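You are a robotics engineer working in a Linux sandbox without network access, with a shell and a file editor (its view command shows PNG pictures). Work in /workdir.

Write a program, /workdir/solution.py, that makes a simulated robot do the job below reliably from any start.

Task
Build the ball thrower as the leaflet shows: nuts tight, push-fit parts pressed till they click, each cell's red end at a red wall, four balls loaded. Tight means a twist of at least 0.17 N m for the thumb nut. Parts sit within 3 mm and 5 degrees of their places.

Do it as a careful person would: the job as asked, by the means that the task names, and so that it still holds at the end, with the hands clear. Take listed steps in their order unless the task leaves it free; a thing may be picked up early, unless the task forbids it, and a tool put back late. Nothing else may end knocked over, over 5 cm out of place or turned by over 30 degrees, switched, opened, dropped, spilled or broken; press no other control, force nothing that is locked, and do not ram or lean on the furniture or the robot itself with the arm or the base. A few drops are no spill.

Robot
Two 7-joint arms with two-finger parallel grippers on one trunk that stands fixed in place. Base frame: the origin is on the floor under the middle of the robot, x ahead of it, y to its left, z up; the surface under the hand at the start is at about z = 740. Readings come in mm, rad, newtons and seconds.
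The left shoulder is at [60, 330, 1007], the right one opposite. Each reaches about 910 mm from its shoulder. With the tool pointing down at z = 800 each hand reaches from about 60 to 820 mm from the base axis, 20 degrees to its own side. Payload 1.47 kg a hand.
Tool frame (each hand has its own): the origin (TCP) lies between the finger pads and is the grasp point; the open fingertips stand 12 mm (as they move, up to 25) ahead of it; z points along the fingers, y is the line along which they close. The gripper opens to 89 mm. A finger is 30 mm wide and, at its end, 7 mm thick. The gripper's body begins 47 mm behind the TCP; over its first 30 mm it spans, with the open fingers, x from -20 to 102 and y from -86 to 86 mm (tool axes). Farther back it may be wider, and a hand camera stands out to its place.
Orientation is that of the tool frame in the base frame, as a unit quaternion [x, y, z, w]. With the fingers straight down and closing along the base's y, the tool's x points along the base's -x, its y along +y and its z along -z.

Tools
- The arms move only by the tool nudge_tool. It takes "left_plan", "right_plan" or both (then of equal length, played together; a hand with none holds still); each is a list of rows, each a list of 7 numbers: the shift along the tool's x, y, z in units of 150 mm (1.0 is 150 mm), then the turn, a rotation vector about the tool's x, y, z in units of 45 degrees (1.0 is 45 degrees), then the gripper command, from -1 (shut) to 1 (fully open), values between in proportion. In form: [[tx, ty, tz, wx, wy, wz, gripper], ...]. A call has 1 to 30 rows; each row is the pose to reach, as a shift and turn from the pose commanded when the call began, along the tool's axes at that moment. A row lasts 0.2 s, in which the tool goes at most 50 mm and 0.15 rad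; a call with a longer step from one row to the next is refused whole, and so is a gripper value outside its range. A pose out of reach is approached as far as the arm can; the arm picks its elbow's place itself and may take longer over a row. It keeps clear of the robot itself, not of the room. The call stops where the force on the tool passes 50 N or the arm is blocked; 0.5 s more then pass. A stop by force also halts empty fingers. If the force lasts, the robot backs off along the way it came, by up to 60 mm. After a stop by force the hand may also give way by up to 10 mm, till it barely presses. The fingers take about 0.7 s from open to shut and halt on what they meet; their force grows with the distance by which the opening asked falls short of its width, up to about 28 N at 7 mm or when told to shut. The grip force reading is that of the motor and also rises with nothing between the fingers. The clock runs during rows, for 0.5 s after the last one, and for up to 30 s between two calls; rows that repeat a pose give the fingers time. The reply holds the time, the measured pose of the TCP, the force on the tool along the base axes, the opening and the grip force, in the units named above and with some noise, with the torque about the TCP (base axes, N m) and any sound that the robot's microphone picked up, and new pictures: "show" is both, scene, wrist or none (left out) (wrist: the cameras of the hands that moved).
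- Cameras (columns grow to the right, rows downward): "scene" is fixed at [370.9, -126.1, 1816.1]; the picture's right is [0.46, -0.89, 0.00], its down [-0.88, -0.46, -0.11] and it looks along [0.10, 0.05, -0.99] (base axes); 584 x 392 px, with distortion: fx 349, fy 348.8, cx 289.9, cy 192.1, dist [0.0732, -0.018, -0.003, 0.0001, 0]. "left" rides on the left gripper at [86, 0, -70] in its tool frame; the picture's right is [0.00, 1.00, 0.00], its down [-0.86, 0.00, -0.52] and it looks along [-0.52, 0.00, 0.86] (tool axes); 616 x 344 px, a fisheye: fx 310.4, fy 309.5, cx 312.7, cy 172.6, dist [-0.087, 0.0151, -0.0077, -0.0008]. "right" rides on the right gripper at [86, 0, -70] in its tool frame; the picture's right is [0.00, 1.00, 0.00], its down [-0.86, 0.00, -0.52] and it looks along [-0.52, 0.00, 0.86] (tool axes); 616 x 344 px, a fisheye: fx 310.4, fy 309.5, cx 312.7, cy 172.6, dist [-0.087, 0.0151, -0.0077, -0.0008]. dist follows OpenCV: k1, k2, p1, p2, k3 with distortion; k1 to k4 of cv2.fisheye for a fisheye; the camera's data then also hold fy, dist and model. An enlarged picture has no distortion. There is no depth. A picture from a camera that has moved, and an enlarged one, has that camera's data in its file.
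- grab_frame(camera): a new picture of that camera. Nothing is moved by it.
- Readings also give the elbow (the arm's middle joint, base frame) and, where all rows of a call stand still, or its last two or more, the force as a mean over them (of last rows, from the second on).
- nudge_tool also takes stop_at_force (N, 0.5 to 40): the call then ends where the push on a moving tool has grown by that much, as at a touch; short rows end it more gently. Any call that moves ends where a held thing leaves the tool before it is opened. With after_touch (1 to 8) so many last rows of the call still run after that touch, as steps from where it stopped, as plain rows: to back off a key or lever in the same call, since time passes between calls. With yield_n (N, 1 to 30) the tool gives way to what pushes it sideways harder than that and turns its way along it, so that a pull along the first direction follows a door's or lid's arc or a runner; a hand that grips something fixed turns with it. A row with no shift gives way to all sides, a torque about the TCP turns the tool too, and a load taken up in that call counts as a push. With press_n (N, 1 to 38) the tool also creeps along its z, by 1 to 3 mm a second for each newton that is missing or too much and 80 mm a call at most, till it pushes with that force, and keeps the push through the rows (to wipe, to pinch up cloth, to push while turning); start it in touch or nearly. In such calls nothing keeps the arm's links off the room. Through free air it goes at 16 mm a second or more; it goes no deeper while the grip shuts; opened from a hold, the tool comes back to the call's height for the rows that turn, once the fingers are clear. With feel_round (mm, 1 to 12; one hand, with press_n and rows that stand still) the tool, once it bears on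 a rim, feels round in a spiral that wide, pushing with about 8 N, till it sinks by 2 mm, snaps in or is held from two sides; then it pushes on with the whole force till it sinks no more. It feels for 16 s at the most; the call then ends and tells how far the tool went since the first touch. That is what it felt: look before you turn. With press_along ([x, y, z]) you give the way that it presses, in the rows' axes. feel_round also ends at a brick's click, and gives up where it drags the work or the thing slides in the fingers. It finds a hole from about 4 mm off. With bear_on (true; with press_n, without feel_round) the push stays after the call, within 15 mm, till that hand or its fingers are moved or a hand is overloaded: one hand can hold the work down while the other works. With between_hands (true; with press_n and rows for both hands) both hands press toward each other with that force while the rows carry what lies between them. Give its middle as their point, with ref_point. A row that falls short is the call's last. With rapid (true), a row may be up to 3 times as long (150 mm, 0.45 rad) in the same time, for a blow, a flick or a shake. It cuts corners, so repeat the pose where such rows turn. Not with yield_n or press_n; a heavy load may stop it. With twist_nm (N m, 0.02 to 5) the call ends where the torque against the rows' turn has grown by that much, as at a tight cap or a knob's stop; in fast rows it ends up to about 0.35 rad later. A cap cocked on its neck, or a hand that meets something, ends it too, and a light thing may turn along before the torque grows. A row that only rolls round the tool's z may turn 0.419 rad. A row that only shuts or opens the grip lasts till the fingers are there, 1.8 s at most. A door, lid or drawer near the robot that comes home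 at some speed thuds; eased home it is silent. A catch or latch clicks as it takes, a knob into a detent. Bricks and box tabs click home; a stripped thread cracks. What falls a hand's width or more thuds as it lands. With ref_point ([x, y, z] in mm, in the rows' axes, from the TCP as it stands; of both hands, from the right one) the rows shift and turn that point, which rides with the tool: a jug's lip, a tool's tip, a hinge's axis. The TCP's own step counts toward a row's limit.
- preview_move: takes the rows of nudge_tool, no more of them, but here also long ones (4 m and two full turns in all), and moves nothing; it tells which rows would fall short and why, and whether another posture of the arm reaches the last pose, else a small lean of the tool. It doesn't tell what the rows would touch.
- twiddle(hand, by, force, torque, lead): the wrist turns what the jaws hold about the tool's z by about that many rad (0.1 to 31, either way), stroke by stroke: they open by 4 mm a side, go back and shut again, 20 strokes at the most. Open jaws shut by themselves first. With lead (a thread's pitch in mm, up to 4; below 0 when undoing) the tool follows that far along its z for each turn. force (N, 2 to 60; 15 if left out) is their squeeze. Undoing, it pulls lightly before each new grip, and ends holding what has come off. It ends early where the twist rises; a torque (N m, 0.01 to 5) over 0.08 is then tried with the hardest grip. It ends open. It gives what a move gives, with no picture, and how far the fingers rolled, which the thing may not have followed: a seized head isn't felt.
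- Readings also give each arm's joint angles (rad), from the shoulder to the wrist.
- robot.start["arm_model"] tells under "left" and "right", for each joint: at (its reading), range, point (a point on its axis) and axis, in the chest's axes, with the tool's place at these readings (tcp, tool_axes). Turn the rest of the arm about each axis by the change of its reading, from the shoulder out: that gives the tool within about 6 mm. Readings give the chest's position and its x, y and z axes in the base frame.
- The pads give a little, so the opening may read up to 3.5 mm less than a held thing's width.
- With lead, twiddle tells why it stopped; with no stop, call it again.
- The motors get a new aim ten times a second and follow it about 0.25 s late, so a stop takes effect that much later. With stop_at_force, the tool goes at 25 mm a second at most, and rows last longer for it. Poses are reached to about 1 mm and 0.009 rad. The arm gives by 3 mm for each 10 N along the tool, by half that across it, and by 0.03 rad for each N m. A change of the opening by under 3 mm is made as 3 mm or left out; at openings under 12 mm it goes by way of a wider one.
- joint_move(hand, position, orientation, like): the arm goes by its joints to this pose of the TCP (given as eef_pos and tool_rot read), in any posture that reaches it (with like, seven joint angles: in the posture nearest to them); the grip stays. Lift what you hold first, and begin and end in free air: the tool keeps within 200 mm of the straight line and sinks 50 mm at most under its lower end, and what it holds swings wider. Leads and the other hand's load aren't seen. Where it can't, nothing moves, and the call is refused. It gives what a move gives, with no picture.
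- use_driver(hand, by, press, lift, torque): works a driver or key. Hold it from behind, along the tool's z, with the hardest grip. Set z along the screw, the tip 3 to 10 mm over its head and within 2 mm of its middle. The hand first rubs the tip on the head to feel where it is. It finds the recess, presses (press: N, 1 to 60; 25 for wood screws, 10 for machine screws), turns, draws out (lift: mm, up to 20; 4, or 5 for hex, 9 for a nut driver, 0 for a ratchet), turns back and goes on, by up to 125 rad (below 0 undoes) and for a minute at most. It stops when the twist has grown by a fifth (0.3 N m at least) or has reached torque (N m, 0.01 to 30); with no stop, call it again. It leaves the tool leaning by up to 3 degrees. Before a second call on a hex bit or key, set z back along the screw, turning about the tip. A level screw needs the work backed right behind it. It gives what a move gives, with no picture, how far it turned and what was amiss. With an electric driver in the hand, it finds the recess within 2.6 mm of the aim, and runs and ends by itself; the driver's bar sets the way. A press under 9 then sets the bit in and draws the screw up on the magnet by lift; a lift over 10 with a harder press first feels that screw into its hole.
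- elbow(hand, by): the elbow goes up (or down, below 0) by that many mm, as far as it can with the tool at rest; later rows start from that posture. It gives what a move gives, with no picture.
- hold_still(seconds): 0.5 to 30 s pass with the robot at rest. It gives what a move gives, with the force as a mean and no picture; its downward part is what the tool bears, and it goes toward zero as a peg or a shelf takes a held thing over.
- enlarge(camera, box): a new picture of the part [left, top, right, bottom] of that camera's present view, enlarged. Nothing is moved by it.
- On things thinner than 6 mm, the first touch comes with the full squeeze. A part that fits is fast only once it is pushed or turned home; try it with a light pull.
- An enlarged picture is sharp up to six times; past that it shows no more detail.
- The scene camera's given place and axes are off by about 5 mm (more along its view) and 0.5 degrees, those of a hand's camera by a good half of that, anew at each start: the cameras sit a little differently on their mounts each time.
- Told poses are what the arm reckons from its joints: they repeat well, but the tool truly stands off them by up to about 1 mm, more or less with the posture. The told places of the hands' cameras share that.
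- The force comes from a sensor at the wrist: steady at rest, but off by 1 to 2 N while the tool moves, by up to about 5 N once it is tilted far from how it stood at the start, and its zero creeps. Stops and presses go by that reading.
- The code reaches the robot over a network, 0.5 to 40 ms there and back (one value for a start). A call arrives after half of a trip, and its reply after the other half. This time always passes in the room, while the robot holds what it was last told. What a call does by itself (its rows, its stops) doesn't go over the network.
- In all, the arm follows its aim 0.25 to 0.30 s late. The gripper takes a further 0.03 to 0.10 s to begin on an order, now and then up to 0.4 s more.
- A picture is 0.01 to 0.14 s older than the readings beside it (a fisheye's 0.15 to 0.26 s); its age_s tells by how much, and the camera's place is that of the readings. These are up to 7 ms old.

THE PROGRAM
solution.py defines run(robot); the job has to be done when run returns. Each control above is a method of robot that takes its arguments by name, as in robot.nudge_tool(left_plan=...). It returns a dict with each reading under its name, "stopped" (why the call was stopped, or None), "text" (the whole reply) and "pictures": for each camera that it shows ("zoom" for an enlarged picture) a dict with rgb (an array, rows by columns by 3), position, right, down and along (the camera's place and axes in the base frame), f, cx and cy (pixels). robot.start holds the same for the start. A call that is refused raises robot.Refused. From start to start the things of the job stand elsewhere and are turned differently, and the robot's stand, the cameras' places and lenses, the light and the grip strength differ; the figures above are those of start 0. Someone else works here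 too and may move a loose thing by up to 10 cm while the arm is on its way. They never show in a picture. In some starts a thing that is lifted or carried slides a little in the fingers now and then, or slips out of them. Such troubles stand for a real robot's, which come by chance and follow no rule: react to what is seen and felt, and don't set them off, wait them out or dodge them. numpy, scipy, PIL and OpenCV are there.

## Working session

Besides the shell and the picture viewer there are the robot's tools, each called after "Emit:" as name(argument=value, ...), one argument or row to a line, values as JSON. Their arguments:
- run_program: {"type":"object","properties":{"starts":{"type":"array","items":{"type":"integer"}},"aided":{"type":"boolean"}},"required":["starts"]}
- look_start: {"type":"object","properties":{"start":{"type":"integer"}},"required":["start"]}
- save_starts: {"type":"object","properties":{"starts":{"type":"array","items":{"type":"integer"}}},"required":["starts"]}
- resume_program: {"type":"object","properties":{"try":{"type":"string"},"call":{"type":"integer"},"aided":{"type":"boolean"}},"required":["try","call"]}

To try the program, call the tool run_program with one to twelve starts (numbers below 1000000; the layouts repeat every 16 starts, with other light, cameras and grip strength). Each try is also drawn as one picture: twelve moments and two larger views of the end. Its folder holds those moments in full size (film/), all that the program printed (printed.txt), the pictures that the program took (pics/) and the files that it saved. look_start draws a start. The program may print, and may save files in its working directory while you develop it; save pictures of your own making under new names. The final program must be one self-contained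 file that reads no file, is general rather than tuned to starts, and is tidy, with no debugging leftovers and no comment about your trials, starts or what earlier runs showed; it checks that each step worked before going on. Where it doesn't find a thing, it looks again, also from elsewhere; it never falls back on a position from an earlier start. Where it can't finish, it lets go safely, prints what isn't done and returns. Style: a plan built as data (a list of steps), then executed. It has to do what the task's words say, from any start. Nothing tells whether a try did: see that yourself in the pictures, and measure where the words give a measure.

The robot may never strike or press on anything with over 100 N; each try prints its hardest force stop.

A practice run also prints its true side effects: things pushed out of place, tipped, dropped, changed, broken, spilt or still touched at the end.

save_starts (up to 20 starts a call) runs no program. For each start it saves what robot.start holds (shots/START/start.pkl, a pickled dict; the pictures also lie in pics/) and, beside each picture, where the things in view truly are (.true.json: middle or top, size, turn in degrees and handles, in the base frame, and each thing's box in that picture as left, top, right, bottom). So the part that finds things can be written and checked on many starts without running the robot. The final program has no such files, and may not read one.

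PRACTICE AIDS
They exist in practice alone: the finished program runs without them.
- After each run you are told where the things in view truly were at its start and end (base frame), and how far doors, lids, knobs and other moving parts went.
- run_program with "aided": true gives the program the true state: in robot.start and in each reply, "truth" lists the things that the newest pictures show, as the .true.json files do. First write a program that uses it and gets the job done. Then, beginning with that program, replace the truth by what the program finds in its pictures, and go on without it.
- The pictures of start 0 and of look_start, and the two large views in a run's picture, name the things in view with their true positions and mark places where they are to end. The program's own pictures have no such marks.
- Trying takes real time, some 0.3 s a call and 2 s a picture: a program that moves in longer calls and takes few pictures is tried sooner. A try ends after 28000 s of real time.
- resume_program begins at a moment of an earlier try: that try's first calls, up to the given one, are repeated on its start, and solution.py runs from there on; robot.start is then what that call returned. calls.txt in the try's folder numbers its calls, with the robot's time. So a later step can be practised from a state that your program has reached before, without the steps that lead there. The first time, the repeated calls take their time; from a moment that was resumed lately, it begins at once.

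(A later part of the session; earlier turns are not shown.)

```bash
cd /workdir; cat src/50_bench.py
```

```text
# ---------------------------------------------------------------- what is on the bench

@dataclass(eq=False)
class Thing:
    kind: Kind
    state: str = "lost"    # lost, loose, held or fitted
    pose: Pose = None      # where it was last seen
    flat: bool = True      # whether it lies flat on the mat
    step: Step = None      # the step that it is fitted for
    home: bool = False     # whether it has clicked, or is tight
    missed: list = field(default_factory=list)   # the tool's poses in the grasps that failed on it

    @property
    def solid(self):
        return self.kind.shape, self.pose

    @property
    def middle(self):
        return self.pose(self.kind.shape.middle)

    def corners(self, margin=0.0):
        return self.pose(self.kind.shape.corners(margin))


@dataclass
class Sighting:
    """A part's pose as a picture shows it."""
    kind: Kind
    pose: Pose
    flat: bool
    support: float    # the share of its edges that the picture bears out
    match: float      # the share of its skin that has the right colour
    in_view: float    # the share of its skin that is neither hidden nor outside the picture

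    @property
    def merit(self):
        return (self.support + 0.5 * self.match + 0.08 * self.flat) * min(1, 0.3 + self.in_view)

    @property
    def likely(self):
        edges = self.support / self.kind.usual
        return self.in_view > 0.2 and (edges > 0.62 and self.match > 0.55 or edges > 0.9 and self.match > 0.35)

    @property
    def sure(self):
        return self.likely and self.support > 0.82 * self.kind.usual


class Bench:
    """The mat and the kit, as far as they have been seen."""

    def __init__(self):
        self.base = Thing(BASE)
        self.things = [self.base] + [Thing(step.kind) for step in PLAN]
        self.level = TABLE + 5   # the height of the mat's top
        self.floor = np.stack(np.meshgrid(np.arange(150, 1000, 4.0), np.arange(-800, 800, 4.0)), -1)
        self.bare = np.zeros(self.floor.shape[:2], bool)
        self.mat = self.mat_size = None

    @property
    def grid(self):
        return np.dstack([self.floor, np.full(self.bare.shape, self.level)])

    def those(self, *states, kind=None):
        return [thing for thing in self.things if thing.state in states and kind in (None, thing.kind)]

    def solids(self, *but):
        return [thing.solid for thing in self.those("loose", "fitted") if thing not in but]

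    def obstacles(self, part):
        """What the fingers must keep clear of when they take that part."""
        solids, along = self.solids(part), part.pose.R[:, 2]
        if part.kind is CELL and abs(along[2]) < 0.2:
            solids.append((PEGS, Pose((*part.middle[:2], self.level), turn(Z, np.degrees(np.arctan2(along[1], along[0]))))))
        return solids

    def skyline(self, points, berth):
        """The height of the highest thing within 28 mm of each point's place, or of a loose thing within berth."""
        def cells(points):
            index = np.clip(((points[..., 1::-1] - self.floor[0, 0, ::-1]) / 4 + 0.5).astype(int), 0, np.subtract(self.bare.shape, 1))
            return index[..., 0], index[..., 1]

        heights = np.full(points.shape[:-1], self.level + 8)
        for thing in self.things:
            if thing.pose and thing.state != "held":
                skin, tops = thing.pose(thing.kind.shape.points), np.zeros(self.bare.shape, np.float32)
                np.maximum.at(tops, cells(skin), skin[:, 2])
                width = 2 * ((28 if thing.state == "fitted" else berth) // 4) + 1
                heights = np.maximum(heights, cv2.dilate(tops, np.ones((width, width)))[cells(points)])
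        return heights

    def missing(self):
        return [kind for kind in KINDS if self.those("lost", kind=kind)]

    # ---- the mat

    def note_mat(self, view):
        """Notes where the bare mat shows, and the oblong that all of it fills: its x runs to the right, its y away."""
        grid = self.grid
        green = view.sample(view.gains, grid, MAT) * (unit(view.camera.p - grid)[..., 2] > 0.4) > 0.5
        self.bare |= cv2.morphologyEx(green.astype(np.uint8), cv2.MORPH_OPEN, np.ones((3, 3))) > 0
        count, patches, stats, _ = cv2.connectedComponentsWithStats(cv2.dilate(self.bare.astype(np.uint8), np.ones((5, 5))))
        if count > 1:
            cells = self.floor[(patches == 1 + stats[1:, cv2.CC_STAT_AREA].argmax()) & self.bare]
            middle, size, heading = cv2.minAreaRect(cells.astype(np.float32))
            self.mat = Pose((*middle, self.level), turn(Z, wrap(heading + 90 * (size[0] > size[1]), 180) - 90))
            self.mat_size = np.array([max(size), min(size)])

    def off_mat(self, points):
        return (abs(self.mat.inverse()(points)[..., :2]) - self.mat_size / 2).max(-1)

    def into_leaflet(self, points):
        """How far the points reach into the room behind the mat, where the leaflet leans."""
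        _, back, up = np.moveaxis(self.mat.inverse()(points), -1, 0)
        return back - self.mat_size[1] / 2 - 25 - 0.25 * up

    def fresh_gains(self, view, solids):
        """The view's gains for what is not known yet, without the table's wood and the leaflet's white."""
        gains = unexplained(view, solids)
        for colour, (sides, back) in ((WOOD, (0, 0)), (WHITE, (200, 22))):
            (left, front), (right, rear) = -self.mat_size / 2 - sides, self.mat_size / 2 + (sides, back)
            corners = [(left, front, 0), (right, front, 0), (right, rear, 0), (left, rear, 0)]
            rim = np.vstack([np.linspace(a, b, 40) for a, b in zip(corners, corners[1:] + corners[:1])])
            within = cv2.fillPoly(np.zeros(view.size[::-1], np.uint8),
                                  [np.clip(view.project(self.mat(rim)), -3000, 3000).astype(np.int32)], 1)
            gains[colour][within == 0] = -0.5
        return gains

    def free_spots(self, part, R):
        """The roomiest bare places on the mat for the part, turned by R."""
        taken, shape = ~self.bare, part.kind.shape
        for thing in self.those("loose", "fitted"):
            if thing is not part:
                local = thing.pose.inverse()(np.dstack([self.floor, np.full(taken.shape, thing.middle[2])]))
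                taken |= ((local > thing.kind.shape.low - 5) & (local < thing.kind.shape.high + 5)).all(-1)
        room = 4 * cv2.distanceTransform((~taken).astype(np.uint8), cv2.DIST_L2, 5)
        spots = []
        while room.max() > np.hypot(*(R @ (shape.points - shape.middle).T)[:2]).max() + 14 and len(spots) < 10:
            spots.append(self.grid.reshape(-1, 3)[room.argmax()])
            room[np.linalg.norm(self.floor - spots[-1][:2], axis=-1) < 50] = 0
        return spots

    # ---- the base

    def thrower(self, *but):
        return Assembly(BASE.shape, [(thing.kind.shape, self.base.pose.inverse() * thing.pose)
                                     for thing in self.those("fitted") if thing not in but and thing.kind is not BALL])

    def set_level(self, level):
        for thing in self.those("loose", "fitted"):
            thing.pose = thing.pose.raised(level - self.level)
        self.level = level

    def set_base(self, at, heading):
        """Puts the base, and with it all that is fitted, flat on the mat."""
        pose = Pose((*at[:2], self.level), turn(Z, heading))
        for thing in self.those("fitted"):
            thing.pose = pose * self.base.pose.inverse() * thing.pose
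        self.base.pose, self.base.state = pose, "loose"

    def over_base(self, point):
        return self.base.pose is not None and (abs(self.base.pose.inverse()(point)[:2]) < BASE.shape.high[:2] + 15).all()

    def measure_base(self, view, focus, others, *but):
        """Measures the base round the focus, a point in its frame; others: solids that are in the way.

        A picture tells distances poorly, so the base is moved along the line of sight onto the mat. Returns that shift.
        """
        others, thrower = others + self.solids(self.base, *self.those("fitted"), *but), self.thrower(*but)
        near, far = (fit(view, thrower, self.base.pose, (doubt, doubt, 2, 0.2, 0.2, doubt / 3), others, 2 * doubt)
                     for doubt in (2, 7))
        seen, support = far if far[1] > max(near[1] + 0.02, 0.27) else near
        if support < 0.21:
            self.base.state = "lost"
            raise Trouble("the base is not where it was")
        sight = seen(focus) - view.camera.p
        shift = sight * (self.level + focus[2] - seen(focus)[2]) / sight[2]
        self.set_base(seen(focus) + shift - turn(Z, seen.heading) @ focus, seen.heading)
        return shift

    def misfit(self, part, step):
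        """How far the part is from that step's place: sideways, upward and in degrees."""
        seat = part.kind.nearest(self.base.pose * step.seat, part.pose)
        off = part.middle - seat(part.kind.shape.middle)
        return float(np.hypot(*off[:2])), float(off[2]), seat.gap(part.pose)[1]

    def seated(self, step):
        """The part that is in that step's seat, or None."""
        for part in self.those("fitted", "loose", kind=step.kind):
            if part.step is step and part.state == "fitted":
                return part
        for part in self.those("loose", kind=step.kind):
            aside, above, askew = self.misfit(part, step)
            if aside < 3.5 and -5 - step.inside < above < step.inside + 1 and askew < 8:
                part.state, part.step = "fitted", step
                return part
        return None

    # ---- the loose parts

    def borne(self, kind, pose, solids):
        """Whether something would bear a part at that pose: the table, the mat, a low stand on it, or one of the solids."""
        points = pose(kind.shape.points[::5])
        height = points[:, 2].min() - self.level
        return height > (-5 if self.off_mat(points).max() < 0 else -13) and (height < 16 or clearance(points, solids) < 6)

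    def measure(self, view, kind, guess, others, doubt=3.0):
        """Fits a loose part, both as lying flat on the mat and as propped up."""
        tries = [(guess * Pose(slide * X), (doubt, doubt, doubt, 3, 3, 5), False)
                 for slide in ((0, -5, 5, -10, 10) if kind is PLATE else (0,))]
        for pose in [laid_flat(kind, pose, view.camera.p, self.level) for pose, _, _ in tries]:
            if pose:
                tries.append((pose, (doubt, doubt, 0.1 if self.base.pose else 4, 0.1, 0.1, 5), True))
        sightings, shape = [], self.thrower() if kind is BASE else kind.shape
        for pose, spread, flat in tries:
            pose, support = fit(view, shape, pose, spread, others, doubt + 2)
            support *= 1 if flat or kind is BASE or self.borne(kind, pose, others) else 0.6
            sightings.append(Sighting(kind, pose, flat, support, *agreement(view, shape, pose, others)))
        return max(sightings, key=lambda sighting: sighting.merit)

    def identify(self, view, kind, guess, turns, others):
        """The best reading of an enlarged picture as a part of that kind, somewhere near the guess.

        With more than one turn that it may lie in, it may also be propped up on other things.
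        """
        gains, ticks = self.fresh_gains(view, others), np.linspace(-1, 1, 41) * kind.shape.radius
        near = guess(kind.coloured) + np.stack(np.meshgrid(ticks, ticks, [0]), -1).reshape(-1, 3)
        guesses = [guess]
        for spot in colour_spots(view, gains, kind, near, 1):
            guesses += [pose for _, pose in flat_poses(view, gains, kind, spot, turns, self.tops(spot))[:2 + len(turns)]]
            if len(turns) > 1:
                top = self.skyline(np.linspace(spot, (spot + view.camera.p) / 2), 28).max() + kind.shape.radius
                guesses += [pose for _, pose in loose_poses(view, gains, kind, spot, self.level, min(top, self.level + 130))[:6]]
        best = self.best_of(view, kind, guesses, others)
        if not best.sure:
            best = self.best_of(view, kind, [best.pose], others)
        if kind.period == 360 and abs(best.pose.R[2, 2]) > 0.9 and best.match > 0.5 and best.support < 0.95 * kind.usual:
            spins = range(0, 360, 20 if kind is FEEDER else 180)
            best = self.best_of(view, kind, [best.pose * Pose(R=turn(Z, spin)) for spin in spins], others)
        return best

    def best_of(self, view, kind, guesses, others):
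        return max((self.measure(view, kind, guess, others, 3 + kind.shape.radius / 25) for guess in guesses),
                   key=lambda sighting: sighting.merit)

    def tops(self, spot):
        """The heights at which something may lie there."""
        if self.base.state == "loose" and self.over_base(spot):
            return [self.level, self.level + DECK]
        return [self.level if self.off_mat(spot) < 10 else TABLE]

    def forget_gone(self, view, fingers):
        """Gives up the loose things that the picture plainly shows are no longer in their places."""
        for thing in self.those("loose"):
            steep = unit(view.camera.p - thing.middle)[2] > 0.6
            if thing is not self.base and steep and view.scale(thing.middle) * thing.kind.shape.radius > 14:
                match, in_view = agreement(view, *thing.solid, [fingers, *self.solids(thing)])
                if in_view > 0.7 and match < 0.25:
                    thing.state = "lost"

    def discover(self, arm, view, tumbled):
        """Looks for the missing things in the arm's wide picture, and checks each find in an enlarged one."""
        for kind in self.missing():
            turns = rests(kind)[:None if tumbled and kind is not BASE else 1]
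            others = [arm.fingers, *self.solids(*(self.those("fitted") if kind is BASE else ()))]
            gains, sightings = self.fresh_gains(view, others), []
            grid = self.grid.reshape(-1, 3) + (0 if tumbled else kind.coloured[2]) * Z
            grid = grid[(unit(view.camera.p - grid)[:, 2] > 0.66) & (self.into_leaflet(grid) < 10)
                        & (self.off_mat(grid) < (300 if tumbled else 40))]
            wanted = len(self.those("lost", kind=kind))
            guesses = [flat_poses(view, gains, kind, spot, turns, self.tops(spot))[0]
                       for spot in colour_spots(view, gains, kind, grid, wanted + 2)]
            if kind is BASE and self.base.pose and view.within(view.project(self.base.middle), 50):
                guesses = [(1, self.base.pose), *((1, guess) for _, guess in guesses)]
            for share, guess in guesses:
                if share > 0.15 and sum(each.sure for each in sightings) < wanted:
                    found = [(kind.shape, each.pose) for each in sightings if each.sure]
                    if clearance(guess(kind.shape.middle)[None], found) > 3:
                        close = arm.look_at(guess(kind.shape.corners(10)))
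                        sightings.append(self.identify(close, kind, guess, turns, others + found))
            for sighting in sorted(sightings, key=lambda each: -each.merit):
                self.adopt(sighting)

    def adopt(self, sighting):
        kind, middle = sighting.kind, sighting.pose(sighting.kind.shape.middle)
        lost = self.those("lost", kind=kind)
        if not (lost and sighting.likely and sighting.in_view > 0.65 and self.into_leaflet(middle) < 20):
            return
        if kind is BASE:
            self.set_level(self.level if self.base.pose else sighting.pose.p[2])
            self.set_base(sighting.pose.p, sighting.pose.heading)
        elif clearance(middle[None], self.solids()) > 1:
            thing = min(lost, key=lambda thing: np.linalg.norm(thing.middle - middle) if thing.pose else np.inf)
            thing.state, thing.pose, thing.flat = "loose", sighting.pose, sighting.flat
```

```bash
cd /workdir; cat src/55_moves.py
```

```text
# ---------------------------------------------------------------- choosing poses and ways for the hands

def cheapest(costs, surcharge, tries=24):
    """The least cost and its index, once surcharge(index) is added; that is worked out only where it matters."""
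    best = (np.inf, None)
    for place in np.argsort(costs, axis=None)[:tries]:
        index = np.unravel_index(place, costs.shape)
        if costs[index] >= best[0]:
            break
        best = min(best, (costs[index] + surcharge(index), index), key=lambda option: option[0])
    return best


@functools.lru_cache(maxsize=None)
def holds(kind, count):
    """The ways to hold a part by its first grips: the tool's poses in its frame, their widths and their costs."""
    found, frames = [], {"x": turn(Z, 90), "y": np.eye(3), "z": turn(X, 90)}
    for (order, grip), flip, pitch, aside in itertools.product(
            enumerate(kind.grips[:count]), (0, 180), range(-180, 180, 10), (0, -5, 5, -9, 9)):
        R = frames[grip.axis] @ down(flip, pitch)
        for rank, depth in enumerate(grip.depths if kind.period == 360 or grip.axis == "z" or not flip else ()):
            pose = Pose(grip.point + R @ [aside, 0, depth - finger_reach(grip.width)], R)
            if clearance(pose(hand_shape(round(grip.width + 3)).points), [(kind.shape, Pose())], 1) > 0.5:
                found.append((pose, grip.width, 0.5 * order + 0.8 * rank + abs(aside) / 8))
    poses, widths, costs = zip(*found)
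    return Pose.stack(poses), np.array(widths), np.array(costs)


@dataclass
class Grasp:
    """A way to carry a part from the pose source to the pose target; hold is the tool's pose in the part's frame."""
    cost: float = np.inf
    arm: Arm = None
    hold: Pose = None
    width: float = 0
    opening: float = 0    # of the fingers on their way to it
    source: Pose = None
    target: Pose = None

    @property
    def lean(self):
        """How far the tool leans at the target (degrees)."""
        return angle_between((self.target * self.hold).R[:, 2], -Z)


class Planner:
    def __init__(self, bench, arms):
        self.bench, self.arms = bench, arms

    def crowding(self, tool, openings, solids, held=None):
        """How tight the room is for the hand on its way down to that pose; infinite if it would touch something.

        held: the solid that it grips there, which the open fingers have to pass.
        """
        bench, hands = self.bench, [tool(hand_shape(round(opening)).points) for opening in openings]
        if held and clearance(np.vstack([hands[-1][::2] + rise * Z for rise in (7, 15, 30, 50)]), [held], 1) < 0.5:
            return np.inf
        points = np.vstack(hands)
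        near_leaflet = max(0, bench.into_leaflet(points[::5]).max())
        points = points[points[:, 2] < bench.level + 250]
        room = clearance(np.vstack([points, points[::3] + 20 * Z, points[::3] + 45 * Z]), solids)
        return np.inf if room < 0.6 or near_leaflet > 50 else 3 / room - 3 / 8 + near_leaflet / 8

    def effort(self, arm, tools, widths, rise, floor, slack=0):
        """What it costs the arm to stand at these poses and that far above them, with the fingers widths apart.

        Where the fingertips would reach under the floor, by slack at most, the part has to be let go from higher up.
        """
        height, (nod, roll, dip) = tools.p[..., 2] - floor, np.moveaxis(tools.R[..., 2, :], -1, 0)
        tips = height + dip * (finger_reach(widths) - 0.6) - 15.6 * abs(nod) - (widths / 2 + 6) * abs(roll)
        body = height + np.minimum(111 * nod - 61 * dip - 16 * abs(roll), -55 * nod - 78 * dip - 51 * abs(roll))
        possible = (dip < -0.48) & (abs(roll) < 0.3) & (tips > 0.6 - slack) & (body > 6 + np.minimum(tips, 0))
        strain = np.full(dip.shape, np.inf)
        strain[possible] = np.maximum(arm.strain(tools[possible]), arm.strain(tools[possible].raised(rise)))
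        return strain + np.degrees(np.arccos(np.clip(-dip, -1, 1))) / 15 + 5 * abs(roll) + np.maximum(0, -tips) / 2

    def grasp(self, arms, part, poses, targets, step=None, afterwards=None):
        """The best way for one of the arms to take the part from one of these poses to one of the targets.

        With a step, the target is its seat; else they are places on the mat, and afterwards is what each costs later on.
        """
        if not (poses and targets):
            return Grasp()
        kind, level, solids = part.kind, self.bench.level, self.bench.obstacles(part)
        hold, widths, own = holds(kind, 1 if step else None)
        sources = Pose.stack([each for pose in poses for each in kind.likenesses(Pose(pose.p) if kind is BALL else pose)])
        tools = sources[None] * hold[:, None]
        floor = min(level, poses[0](kind.shape.points)[:, 2].min() + 1.5)
        picks = np.array([self.effort(arm, tools, widths[:, None], 45, floor) for arm in arms])
        for missed in part.missed:
            alike = (abs(tools.R[..., 1] @ missed.R[:, 1]) > 0.85) & (tools.R[..., 2] @ missed.R[:, 2] > 0.93)
            picks += 4 * alike * np.maximum(0, 1 - np.linalg.norm(tools.p - missed.p, axis=-1) / 30)
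        usable = np.isfinite(picks).any((0, 2))
        hold, widths, own, picks = hold[usable], widths[usable], own[usable], picks[:, usable]
        ends = [kind.likenesses(target) for target in targets]
        later = 0 if afterwards is None else np.repeat(afterwards, [len(each) for each in ends])
        ends, rise = Pose.stack(sum(ends, [])), step.entry + 12 if step else 20
        tools = ends[None] * hold[:, None]
        puts = np.array([self.effort(arm, tools, widths[:, None], rise, level, 6) for arm in arms]) + later
        least, chosen = own + picks.min(-1) + puts.min(-1), {}

        @functools.lru_cache(maxsize=None)
        def tightness(poses, k, way, gaps):
            return self.crowding(poses[k] * hold[way], widths[way] + (0, gaps), solids, (kind.shape, poses[k]))

        def surcharge(index):
            for gaps, extra in ((14, 0), (7, 2)):
                pick, source = cheapest(picks[index], lambda k: tightness(sources, k, index[1], gaps))
                if source is not None:
                    put, end = cheapest(puts[index], lambda k: tightness(ends, k, index[1], 8))
                    chosen[index] = source, end, gaps
                    return own[index[1]] + extra + pick + put - least[index]
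            return np.inf

        cost, index = cheapest(least, surcharge, 400)
        if index is None:
            return Grasp()
        (source, end, gaps), width = chosen[index], widths[index[1]]
        return Grasp(cost, arms[index[0]], hold[index[1]], width, width + gaps, sources[source], ends[end])

    def ease(self, part, pose, grasp):
        """What it would cost to take the part at that pose in the way of the grasp."""
        tools, solids = Pose.stack(part.kind.likenesses(pose)) * grasp.hold, self.bench.solids(part)
        return cheapest(self.effort(grasp.arm, tools, grasp.width, 45, self.bench.level),
                        lambda k: self.crowding(tools[k], (grasp.width + 14,), solids), 4)[0]

    def relay(self, part, step, seat, direct):
        """A grasp that sets the part down on the mat, in the place and the way up that leave the least to do.

        It works back from the seat: first the way up that the part has there, then those that are a quarter turn from it.
        """
        kind, goals, costs = part.kind, [], []
        for R in sorted(rests(kind), key=kind.tilt):
            if kind.tilt(R) > kind.tilt(part.pose.R) + (1 if direct.arm else 45):
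                break
            yaws = range(0, 360, 30) if kind.period or abs(R[2, 2]) < 0.9 else [0]
            places = [resting(kind.shape, turn(Z, yaw) @ R, spot, self.bench.level)
                      for spot in self.bench.free_spots(part, R) for yaw in yaws]
            onward = [self.grasp([arm], part, places, goals, None, costs) if goals else self.grasp([arm], part, places, [seat], step)
                      for arm in self.arms]
            onward = [each for each in onward if each.arm and (goals or not direct.arm or each.lean + 15 <= direct.lean)]
            if onward:
                eased = [(place, min(self.ease(part, place, each) + each.cost for each in onward)) for place in places]
                eased = [(each.source, each.cost + 9) for each in onward] + [each for each in eased if each[1] < np.inf]
                places, later = map(list, zip(*eased))
                grasp = self.grasp(self.arms, part, [part.pose], places, None, later)
                if grasp.arm:
                    return grasp
                goals, costs = goals + places, costs + later
            elif not goals:
                break
        return Grasp()

    def next_move(self, step, patient):
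        """The part to take for that step, the grasp, and whether that brings it to its seat.

        If patient, it would rather be set down and taken afresh than be fitted with a leaning hand.
        """
        seat = self.bench.base.pose * step.handover
        parts = sorted(self.bench.those("loose", kind=step.kind), key=lambda part: step.kind.tilt(part.pose.R))
        parts = [part for part in parts if self.bench.over_base(part.middle)] or parts
        part, direct = min(((part, self.grasp(self.arms, part, [part.pose], [seat], step)) for part in parts),
                           key=lambda option: option[1].cost)
        if not direct.arm or patient and direct.lean > 15 and step.kind is not BALL:
            relay = self.relay(part, step, seat, direct)
            if relay.arm:
                return part, relay, False
        return part, direct, True

    def drag(self, part):
        """An arm, a pose in which its shut fingertips touch the part's top, and a shift toward more room."""
        points, solids = part.pose(part.kind.shape.points), self.bench.solids(part)
        top = points[points[:, 2] > points[:, 2].max() - 1].mean(0)
        shifts = [turn(Z, yaw) @ (25, 0, 0) for yaw in range(0, 360, 20)]
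        room = [clearance(points[::3] + shift + 6 * Z, solids) + clearance(top[None] + shift, solids, 50) / 10
                - max(0, self.bench.off_mat(top + shift) + 30) / 5 for shift in shifts]
        shift = shifts[np.argsort(room)[-1 - len(part.missed) % 5]]
        tools = Pose.stack([Pose(top + finger_reach(0) * Z, down(yaw)) for yaw in range(0, 360, 15)])
        return *self.stand(tools, 0, solids, costs=2 - 2 * abs(tools.R[..., 0] @ unit(shift))), shift

    def stand(self, tools, opening, solids, arms=None, costs=0.0):
        """The best arm and the best of the poses for a hand to stand at."""
        arms = arms or self.arms
        efforts = np.array([arm.strain(tools) + costs for arm in arms])
        _, index = cheapest(efforts, lambda index: self.crowding(tools[index[1:]], (opening,), solids), 60)
        if index is None:
            raise Trouble("neither hand can get there")
        return arms[index[0]], tools[index[1:]]

    def viewpoint(self, point, distance, avoid=(), arms=None, along=None):
        """An arm and a pose from which its camera sees the point well, from another side than the cameras to avoid."""
        sight = CAMERA.p + distance * np.array([-0.326, 0, 0.946])
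        turns = [down(yaw, pitch) for yaw in range(0, 360, 15) for pitch in (-30, -15, 0, 15, 30)]
        tools = Pose.stack([Pose(point - R @ sight, R) for R in turns])
        rays = unit(tools.R @ (sight - CAMERA.p))
        costs = angle_between(rays, -Z) / 40 if along is None else angle_between(rays, along) / 8
        costs = costs + angle_between(tools.R[..., 2], -Z) / 40
        for eye in avoid:
            costs = costs + np.maximum(0, 30 - angle_between(rays, point - eye)) / 10
        return self.stand(tools, FULL_OPENING, self.bench.solids(), arms, costs)

    def fingertips(self, part, arms=None):
        """An arm and a pose in which its fingertips touch the part where it can be pressed."""
        x, z, gap = part.step.top
        point = self.bench.base.pose(np.add(part.step.place, (x, 0, z + self.bench.misfit(part, part.step)[1])))
        turns = [down(yaw, pitch) for yaw in range(0, 360, 15) for pitch in (0, -10, 10, -20, 20, -30, 30)]
        tools = Pose.stack([Pose(point - R @ (-14 * np.sign(R[2, 0].round(3)), 0, finger_reach(gap) - 0.6), R) for R in turns])
        return self.stand(tools, gap, self.bench.solids(part), arms, angle_between(tools.R[..., 2], -Z) / 5)

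    def route(self, arm, goal, load=None):
        """Corners of a way up, over everything and down to the goal. load: a held shape and its pose in the tool's frame.

        A load is carried low, and if the arm can it is turned last; an empty hand gives the loose things a wide berth,
        since they may have been moved.
        """
        start, body = arm.aim, hand_shape(round(arm.opening)).points[::5]
        if load:
            body = np.vstack([body, load[1](load[0].points[::7])])
        way = [start, *arm.sweep(start, goal)]
        if load and start.gap(goal)[1] > 25:
            straight = Pose(np.linspace(start.p, goal.p, 12) + 60 * Z, [start.R] * 12)
            if arm.strain(straight).max() < 6 and abs(np.diff(arm.posture(straight)[2])).max() < 30:
                way = [start, Pose(goal.p, start.R), *(Pose(goal.p, corner.R) for corner in way[1:])]
        counts = [int(max(np.divide(a.gap(b), (25, 15)))) + 1 for a, b in zip(way, way[1:])]
        way = [start] + [a.blend(b, (k + 1) / count) for a, b, count in zip(way, way[1:], counts) for k in range(count)]
        bodies = np.array([pose(body) for pose in way])
        places = Pose.stack(way).p
        least = places[:, 2] + (self.bench.skyline(bodies, 28 if load else 124) + 17 - bodies[..., 2]).max(1)
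        kept = [0, -1] if load else slice(None)
        least[kept] = np.maximum(least, places[:, 2])[kept]
        apart = np.linalg.norm(places[:, None, :2] - places[:, :2], axis=-1)
        heights = (least - (1.5 if load else 0.5) * apart).max(1)
        way = [pose.raised(height - pose.p[2]) for pose, height in zip(way, heights)]
        rise = way[:1] * 2 if heights[0] > start.p[2] + 1 else []
        fall = [way[-1], goal] if heights[-1] > goal.p[2] + 1 else []
        return rise + way[1:] + fall
```

```bash
cd /workdir; cat src/60_work.py
```

```text
# ---------------------------------------------------------------- the work

@dataclass
class Load:
    """A part in a hand."""
    part: Thing
    grasp: Grasp
    pose: Pose            # in the tool's frame
    support: float = 0    # the share of its edges that showed when it was gripped

    @property
    def shape(self):
        """The part's shape as it looks in the fingers."""
        kind, share = self.part.kind, (self.grasp.arm.width + 0.7) / self.grasp.width
        return Squashed(kind.shape, self.pose.R[1], share) if kind in (WHEEL, BALL) else kind.shape


class Builder:
    def __init__(self, robot):
        readings = dict(robot.start)
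        self.arms = [Arm(robot, side, readings) for side in ("left", "right")]
        self.bench = Bench()
        self.planner = Planner(self.bench, self.arms)
        self.load = None
        self.lookout = None   # the arm, and its pose in the base's frame, from which the balls are counted
        self.empty = None     # how green the balls' places looked from there before any was loaded

    # ---- moving about

    def park(self, arm, aside=False):
        goal = arm.rest(aside)
        if min(arm.aim.gap(pose)[0] for pose in (goal, arm.rest(True))) > 10:
            if arm.aim.p[2] < goal.p[2] - 40 or self.bench.those("fitted"):
                arm.move(*self.planner.route(arm, goal))
            arm.swing(goal)

    def travel(self, arm, goal, opening=None):
        """Takes a hand to the goal, with the other one out of its way; with no opening given it carries the load."""
        other = self.arms[arm.sign > 0]
        self.park(other, np.linalg.norm((goal.p - 200 * goal.R[:, 2] - other.rest(False).p)[:2]) < 330)
        if opening is None:
            arm.go(*self.planner.route(arm, goal, (self.load.part.kind.shape, self.load.pose)), pace=18, rest=2)
            if not arm.holds(self.load.grasp.width):
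                raise Trouble("it has slipped in the fingers")
        else:
            if abs(arm.angles[2]) > 0.45:
                self.park(arm)
            arm.opening = min(opening, FULL_OPENING)
            arm.go(*self.planner.route(arm, goal), rest=2)

    # ---- looking about

    def look_round(self, arm, tumbled):
        view = arm.look()
        if not arm.calibrated and arm.opening == FULL_OPENING:
            arm.calibrate(view)
        self.bench.note_mat(view)
        self.bench.forget_gone(view, arm.fingers)
        self.bench.discover(arm, view, tumbled)

    def search(self, places, tumbled, enough):
        """Looks at one place after another, each a point and the distance to see it from, till enough() is true."""
        eyes = []
        for point, distance in places:
            if enough():
                return
            try:
                arm, tool = self.planner.viewpoint(point, distance, [eye for at, eye in eyes if np.allclose(at, point)])
                eyes.append((point, tool(CAMERA.p)))
                self.travel(arm, tool, FULL_OPENING)
            except Trouble:
                continue
            self.look_round(arm, tumbled)

    def mat_points(self, xs, ys):
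        return [self.bench.mat([*(self.bench.mat_size / 2 * (x, y)), 0]) for y in ys for x in xs]

    def survey(self):
        """Finds the mat, and on it the base and all the parts."""
        bench = self.bench
        for arm in self.arms:
            arm.calibrate(arm.lens)
            bench.note_mat(arm.lens)
            self.park(arm)
            bench.note_mat(arm.look())
        if bench.mat is None:
            raise DeadEnd("the mat is nowhere to be seen")
        places = [(point, 340) for point in self.mat_points((0, -0.6, 0.6), (0,))]
        places += [(point, 270) for point in self.mat_points((0.6, 0, -0.6), (-0.5, 0.5))]
        self.search(places, False, lambda: not bench.missing())

    def gauge(self, arm):
        """Touches the base between the motors' cups, which tells the mat's height, and sets the arm's camera right by it."""
        bench, spot, reach = self.bench, np.array([0, -50, DECK]), finger_reach(0) - 0.6
        tools = Pose.stack([Pose(bench.base.pose(spot) + (reach + 8) * Z, down(yaw)) for yaw in range(0, 360, 15)])
        _, tool = self.planner.stand(tools, 0, bench.solids(), [arm])
        self.travel(arm, tool.raised(25), 0)
        view = arm.look_at(bench.base.corners())
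        bench.measure_base(view, spot, [arm.fingers])
        touched = arm.creep(tool, tool.raised(-16), force=3)
        level = arm.pose.p[2] - reach - DECK
        arm.go(tool.raised(25), pace=15)
        if not touched or level > bench.level + 7:
            bench.base.state = "lost"
            raise Trouble("the fingertips did not meet the base's top")
        bench.set_level(level)
        shift = bench.measure_base(view, spot, [(hand_shape(0, False), tool.raised(25))])
        arm.mount, arm.level = view.told.inverse() * view.camera.shifted(shift), level
        bench.set_level(np.mean([each.level for each in self.arms if each.level]))

    def find(self, kind):
        """Makes sure that a loose thing of that kind is known: else looks all over the mat and round it."""
        def found():
            return self.bench.those("loose", kind=kind)

        places = [(point, 300) for point in self.mat_points((0, -0.6, 0.6), (0,)) * 2]
        places += [(point, 230) for point in self.mat_points((0.9, 0.45, 0, -0.45, -0.9), (-0.6, 0.6))]
        places += [(point, 280) for point in self.mat_points((1.3, 0.5, -0.5, -1.3), (-1.4,)) + self.mat_points((-1.3, 1.3), (0.5,))]
        self.search(places, True, found)
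        if not found():
            raise DeadEnd(f"no {kind.name} is to be seen")

    # ---- taking and leaving parts

    def locate(self, arm, part):
        """Measures a loose part from where the hand is."""
        bench, others = self.bench, [arm.fingers, *self.bench.solids(part)]
        view = arm.look_at(part.corners(10))
        seen = bench.measure(view, part.kind, part.pose, others)
        if not seen.sure:
            seen = bench.identify(view, part.kind, part.pose, rests(part.kind), others)
        if not seen.likely:
            part.state = "lost"
            raise Trouble(f"the {part.kind.name} is not where it was")
        part.pose, part.flat = part.kind.nearest(seen.pose, part.pose), seen.flat

    def pick(self, part, grasp):
        """Grips the part, unless it turns out to lie so differently that the grasp has to be chosen anew."""
        arm, kind, openings = grasp.arm, part.kind, (grasp.width, grasp.opening)
        tool, part.pose = grasp.source * grasp.hold, grasp.source
        lowest = tool(hand_shape(round(openings[1])).points)[:, 2].min()
        self.travel(arm, tool.raised(part.pose(kind.shape.points)[:, 2].max() + 15 - lowest), openings[1])
        self.look_round(arm, False)
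        if part.state == "lost" or part.pose.gap(grasp.source)[0] > 20:
            raise Trouble(f"the {kind.name} is not where it was")
        self.locate(arm, part)
        tool = part.pose * grasp.hold
        moved, turned = part.pose.gap(grasp.source)
        if moved > 6 or turned > 8 or self.planner.crowding(tool, openings, self.bench.obstacles(part)) == np.inf:
            return False
        arm.creep(tool.raised(arm.pose.p[2] - tool.p[2] - 5), tool, pace=5, force=6)
        if arm.pose.gap(tool)[0] > 3:
            raise Trouble(f"the fingers met something on their way to the {kind.name}")
        arm.grip(0)
        if not arm.holds(grasp.width):
            arm.grip(openings[1])
            raise Trouble(f"the fingers did not close on the {kind.name}")
        held = arm.pose.inverse() * part.pose
        held.p[1] = (held * grasp.hold).inverse()(held.p)[1]
        part.state, part.home, self.load = "held", False, Load(part, grasp, held)
        loose = 0.05 if part.flat else 1
        pose, self.load.support = fit(arm.look_at(part.corners(10)), self.load.shape, arm.pose * held,
                                      (1.5, 1.5, loose, loose, loose, 0.5), [arm.fingers, *self.bench.solids()])
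        self.load.pose = arm.pose.inverse() * pose
        return True

    def drag(self, part):
        """Draws a part that cannot be gripped where it lies a little way aside, with the fingertips on its top."""
        arm, tool, shift = self.planner.drag(part)
        part.missed.append(tool.raised(100))
        self.travel(arm, tool.raised(20), 0)
        if arm.creep(tool.raised(5), tool.raised(-5), pace=2, force=3):
            arm.creep(arm.pose.shifted(shift), force=6)
        arm.move(arm.aim.raised(35), pace=15, rest=2)
        part.state = "lost"
        raise Trouble(f"the {part.kind.name} could not be gripped where it lay")

    def check_load(self, view):
        """Measures how the part sits in the fingers; it may have slid since it was gripped."""
        load, arm = self.load, self.load.grasp.arm
        guess, others = arm.pose * load.pose, [arm.fingers, *self.bench.solids()]
        pose, support = fit(view, load.shape, guess, (1.5, 1, 0.05, 0.3, 0.05, 0.4), others, axes=arm.pose.R)
        if pose.gap(guess)[0] > 0.6 or support < 0.8 * load.support:
            slid, better = fit(view, load.shape, guess, (3, 1, 4, 0.5, 5, 0.5), others, 8, arm.pose.R)
            pose = slid if better > support + 0.03 else pose
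        load.part.pose, load.pose = pose, arm.pose.inverse() * pose

    def release(self):
        """Opens the fingers and lifts them clear."""
        load, arm = self.load, self.load.grasp.arm
        arm.grip(load.grasp.width + 8)
        load.part.state, load.part.pose, self.load = "loose", arm.pose * load.pose, None
        arm.move(arm.aim.raised(35), pace=15, rest=2)

    def lay_down(self, target):
        load, arm = self.load, self.load.grasp.arm
        self.travel(arm, target.raised(20) * load.pose.inverse())
        self.check_load(arm.look_at((arm.pose * load.pose)(load.part.kind.shape.corners(15))))
        arm.creep(target.raised(12) * load.pose.inverse(), target.raised(-6) * load.pose.inverse(), force=3)
        self.release()

    # ---- fitting parts

    def look_at_seat(self, arm, part, step):
        """A picture of the part and of the base round its seat, in which the base is measured anew."""
        around = self.bench.base.pose(np.add(step.place, 50 * np.array([X, Y, -X, -Y])) * (1, 1, 0) + DECK * Z)
        view = arm.look_at(np.vstack([part.corners(10), around]))
        self.bench.measure_base(view, np.array(step.place), [arm.fingers, part.solid], part)
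        return view

    def tuck_in(self, arm, step, seat, goal):
        """Sets one end of a cell in first and slides it to its wall, so that the other end clears the other wall."""
        def tilted(along, back, height=step.entry - 5):
            return goal.changed(np.r_[height * Z - back * along, np.cross(Z, along) * np.radians(9)], seat.p + 32 * along - 5 * Z)

        along = min((seat.R[:, 2], -seat.R[:, 2]), key=lambda along: arm.strain(tilted(along, 0)))
        arm.creep(tilted(along, 3, step.entry + 3))
        arm.creep(tilted(along, 3), force=3)
        arm.creep(tilted(along, -4), pace=0.5, force=2)
        goal = goal.shifted(((arm.pose.p - tilted(along, 0).p) @ along - 0.4) * along)
        arm.creep(goal.raised(step.entry - 5), pace=1)
        return goal

    def insert(self, arm, step, seat, feel):
        """Lowers the held part into its seat, feeling that far round if it stands on a rim. Tells whether it went in."""
        goal = seat * self.load.pose.inverse()

        def height():
            return arm.pose.p[2] - goal.p[2]

        def outside():
            return height() > step.inside and not arm.clicked

        if step.kind is CELL:
            goal = self.tuck_in(arm, step, seat, goal)
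            arm.creep(goal.raised(-2), pace=2)
        elif not arm.creep(goal.raised(step.entry + 6), goal.raised(step.entry + 3)):
            arm.creep(goal.raised(step.entry + 1.5), goal.raised(-2), pace=3 if step.entry > 20 else 2)
        if height() > step.entry + 3:
            return False
        while outside():
            before = height()
            arm.press(7)
            if height() > before - 1:
                break
            if outside():
                arm.creep(arm.pose.raised(-2 - height()))
        if outside():
            arm.press(22 if step.finish == "push" else 10, feel)
        if step.finish == "push" and not outside() and not arm.clicked:
            arm.press(22)
        went_in = not outside()
        arm.press(1)
        return went_in

    def fit_load(self, step):
        """Carries the held part to its seat, sets it in and lets go."""
        load, arm, part = self.load, self.load.grasp.arm, self.load.part
        for feel in (2, 3.5, 5):
            seat = part.kind.nearest(self.bench.base.pose * step.handover, load.grasp.target)
            self.travel(arm, seat.raised(step.entry + 9) * load.pose.inverse())
            part.pose = arm.pose * load.pose
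            self.check_load(self.look_at_seat(arm, part, step))
            seat, arm.clicked = part.kind.nearest(self.bench.base.pose * step.handover, part.pose), False
            if step.fall:
                return self.drop_in(step, seat)
            if self.insert(arm, step, seat, feel):
                break
            arm.go(arm.pose.raised(step.entry + 9 - (arm.pose * load.pose).p[2] + seat.p[2]), pace=5)
        else:
            self.bench.base.state = "lost"
            raise Trouble("it would not go in")
        self.release()
        part.home = arm.clicked or step.finish == "rest"
        self.inspect(arm, part, step)

    def inspect(self, arm, part, step):
        """Checks that the part is in its seat, if need be from other sides. Returns its height over its place."""
        bench, kind, eyes = self.bench, part.kind, []
        guess = bench.base.pose.inverse() * kind.nearest(bench.base.pose * step.seat, part.pose)
        guess = guess.raised(np.clip(bench.misfit(part, step)[1], 0, step.inside))
        for _ in range(3):
            if eyes:
                arm, tool = self.planner.viewpoint(part.middle, 170, eyes)
                self.travel(arm, tool, FULL_OPENING)
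            view, others = self.look_at_seat(arm, part, step), [arm.fingers, *bench.solids(part)]
            eyes.append(view.camera.p)
            pose, support = fit(view, kind.shape, bench.base.pose * guess, (0.5, 0.5, 3, 1, 1, 1), others, 6)
            seen = Sighting(kind, pose, False, support, *agreement(view, kind.shape, pose, others))
            if seen.likely:
                part.state, part.pose, part.flat = "loose", pose, False
                if bench.seated(step) is part:
                    return bench.misfit(part, step)[1]
        part.state, part.home = "loose" if seen.likely else "lost", False
        raise Trouble("it is not in its seat")

    def press_home(self, part):
        """Presses a part that sits in its seat with the fingertips, till it clicks or sinks no more."""
        arm, tool = self.planner.fingertips(part)
        self.travel(arm, tool.raised(25), part.step.top[2])
        self.inspect(arm, part, part.step)
        _, tool = self.planner.fingertips(part, [arm])
        self.travel(arm, tool.raised(8), part.step.top[2])
        arm.clicked = False
        if not arm.creep(tool.raised(4), tool.raised(-5), pace=2):
            raise Trouble("the fingertips did not meet it")
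        for force in (30, 37):
            if not arm.clicked:
                arm.press(force)
        arm.press(1)
        arm.move(arm.aim.raised(35), pace=15, rest=2)
        part.home = self.inspect(arm, part, part.step) < (3 if arm.clicked else 1.5)

    def screw_home(self, part):
        """Turns a nut down its stud stroke by stroke, and then till it is tight."""
        grip, step = NUT.grips[0], part.step

        def gripping(yaw):
            return Pose(part.pose(grip.point) + (finger_reach(grip.width) - 5) * Z, down(yaw))

        arm, tool = self.planner.stand(Pose.stack([gripping(yaw) for yaw in range(0, 360, 15)]), grip.width + 9,
                                       self.bench.solids(part))
        self.travel(arm, tool.raised(20), grip.width + 9)
        for _ in range(16):
            arm.roll(arm.roll_room()[0])
            arm.play([arm.aim] * 2)
            tool = arm.pose
            height = self.inspect(arm, part, step)
            if arm.pose.gap(tool)[0] > 5:
                return
            arm.creep(gripping(lean_and_yaw(tool.R)[1]), pace=5, force=6)
            arm.grip(0)
            if not arm.holds(grip.width):
                arm.grip(grip.width + 9)
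                raise Trouble("the fingers did not close on it")
            stroke = arm.roll_room()[1]
            if arm.roll(stroke, sink=stroke / (2 * np.pi) + 0.5 * (height > 5.5), twist_nm=0.25)["stopped"]:
                arm.play([arm.aim] * 3)
                for _ in range(8):
                    if -arm.twist < TIGHT and arm.roll_room()[1] > 0:
                        arm.roll(0.08, pace=0.03)
            tight = -arm.twist >= TIGHT
            arm.grip(grip.width + 9)
            if tight:
                arm.move(arm.aim.raised(30), pace=15, rest=2)
                part.home = self.inspect(arm, part, step) < 2
                return
        raise Trouble("it does not come tight")

    # ---- loading the balls

    def look_at_tube(self):
        """How green each ball's place looks from the front."""
        bench, base = self.bench, self.bench.base.pose
        if self.lookout is None:
            arm, tool = self.planner.viewpoint(base((0, 6, 135)), 220, along=base.R @ (0, 0.77, -0.64))
            self.lookout = arm, base.inverse() * tool
        arm, tool = self.lookout
        self.travel(arm, base * tool, FULL_OPENING)
        view, others = arm.look(), [arm.fingers, *bench.solids(*bench.those("fitted", kind=BALL))]
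        return {step: greenness(view, base(step.place), others) for step in PLAN if step.fall}

    def count_balls(self):
        """Takes a lost ball as loaded for each of the places that has turned greener since it was empty."""
        for step, green in self.look_at_tube().items():
            lost = self.bench.those("lost", kind=BALL)
            if lost and green > self.empty[step] + 0.09 and not self.done(step):
                ball = lost[0]
                ball.state, ball.pose, ball.step, ball.home = "fitted", self.bench.base.pose * step.seat, step, True

    def drop_in(self, step, handover):
        """Lets the held ball fall into the funnel."""
        ball = self.load.part
        self.load.grasp.arm.creep(handover * self.load.pose.inverse())
        self.release()
        ball.state = "lost"
        self.count_balls()
        if not self.done(step):
            raise Trouble("it is not to be seen in the thrower")

    # ---- the plan

    def let_go(self):
        """Puts back what is still in a hand, and lifts the hands clear."""
        load = self.load
        if load:
            arm = load.grasp.arm
            try:
                if arm.holds(load.grasp.width):
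                    self.lay_down(load.grasp.source)
            finally:
                if self.load and not arm.holds(load.grasp.width):
                    load.part.state, load.part.pose, self.load = "lost", arm.pose * load.pose, None

    def recover(self):
        """After a mishap: frees the hand, and looks for what has gone round where it was last."""
        self.let_go()
        for thing in self.bench.those("lost"):
            if thing.pose:
                spot = np.r_[thing.middle[:2], self.bench.level]
                self.search([(spot, 250), (spot, 320)], True, lambda: thing.kind not in self.bench.missing())
        if self.empty and BALL in self.bench.missing():
            self.count_balls()

    def bring(self, step, patient):
        """Brings a part for the step to its seat, or else a stage nearer to it."""
        part, grasp, direct = self.planner.next_move(step, patient)
        if not grasp.arm or len(part.missed) % 5 == 4:
            self.drag(part)
        try:
            if self.pick(part, grasp):
                self.fit_load(step) if direct else self.lay_down(grasp.target)
                part.missed.clear()
        except Trouble:
            if part.state != "lost" and (self.load is None or grasp.arm.holds(grasp.width)):
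                part.missed.append(grasp.source * grasp.hold)
            raise

    def advance(self, step, patient):
        """Does the next thing that the step needs."""
        self.find(BASE)
        for arm in self.arms[::-1]:
            if arm.level is None:
                self.gauge(arm)
        if step.fall and self.empty is None:
            self.empty = self.look_at_tube()
        part = self.bench.seated(step)
        if part is None:
            self.find(step.kind)
            self.bring(step, patient)
        elif step.finish == "screw":
            self.screw_home(part)
        elif step.top:
            self.press_home(part)
        else:
            part.home = True

    def done(self, step):
        return any(part.step is step and part.home for part in self.bench.those("fitted"))

    def carry_out(self, step):
        mishap = False
        for attempt in range(24):
            try:
                if mishap:
                    self.recover()
                if self.done(step):
                    break
                mishap = False
                self.advance(step, patient=attempt % 8 < 6)
            except Trouble as trouble:
                print(f"{step.name}: {trouble}")
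                mishap = True
        if not self.done(step):
            raise DeadEnd(f"giving up on the {step.name}")
        part = self.bench.seated(step)
        part.pose = part.kind.nearest(self.bench.base.pose * step.seat, part.pose)

    def build(self, plan):
        try:
            self.survey()
            for step in plan:
                self.carry_out(step)
        except (Trouble, DeadEnd) as trouble:
            print(trouble)
        for tidy in (self.let_go, *(functools.partial(self.park, arm) for arm in self.arms)):
            try:
                tidy()
            except Trouble as trouble:
                print(trouble)
        undone = [step.name for step in plan if not self.done(step)]
        print("Not done: " + ", ".join(undone) if undone else "The thrower is built and loaded.")


def run(robot):
    Builder(robot).build(PLAN)
```

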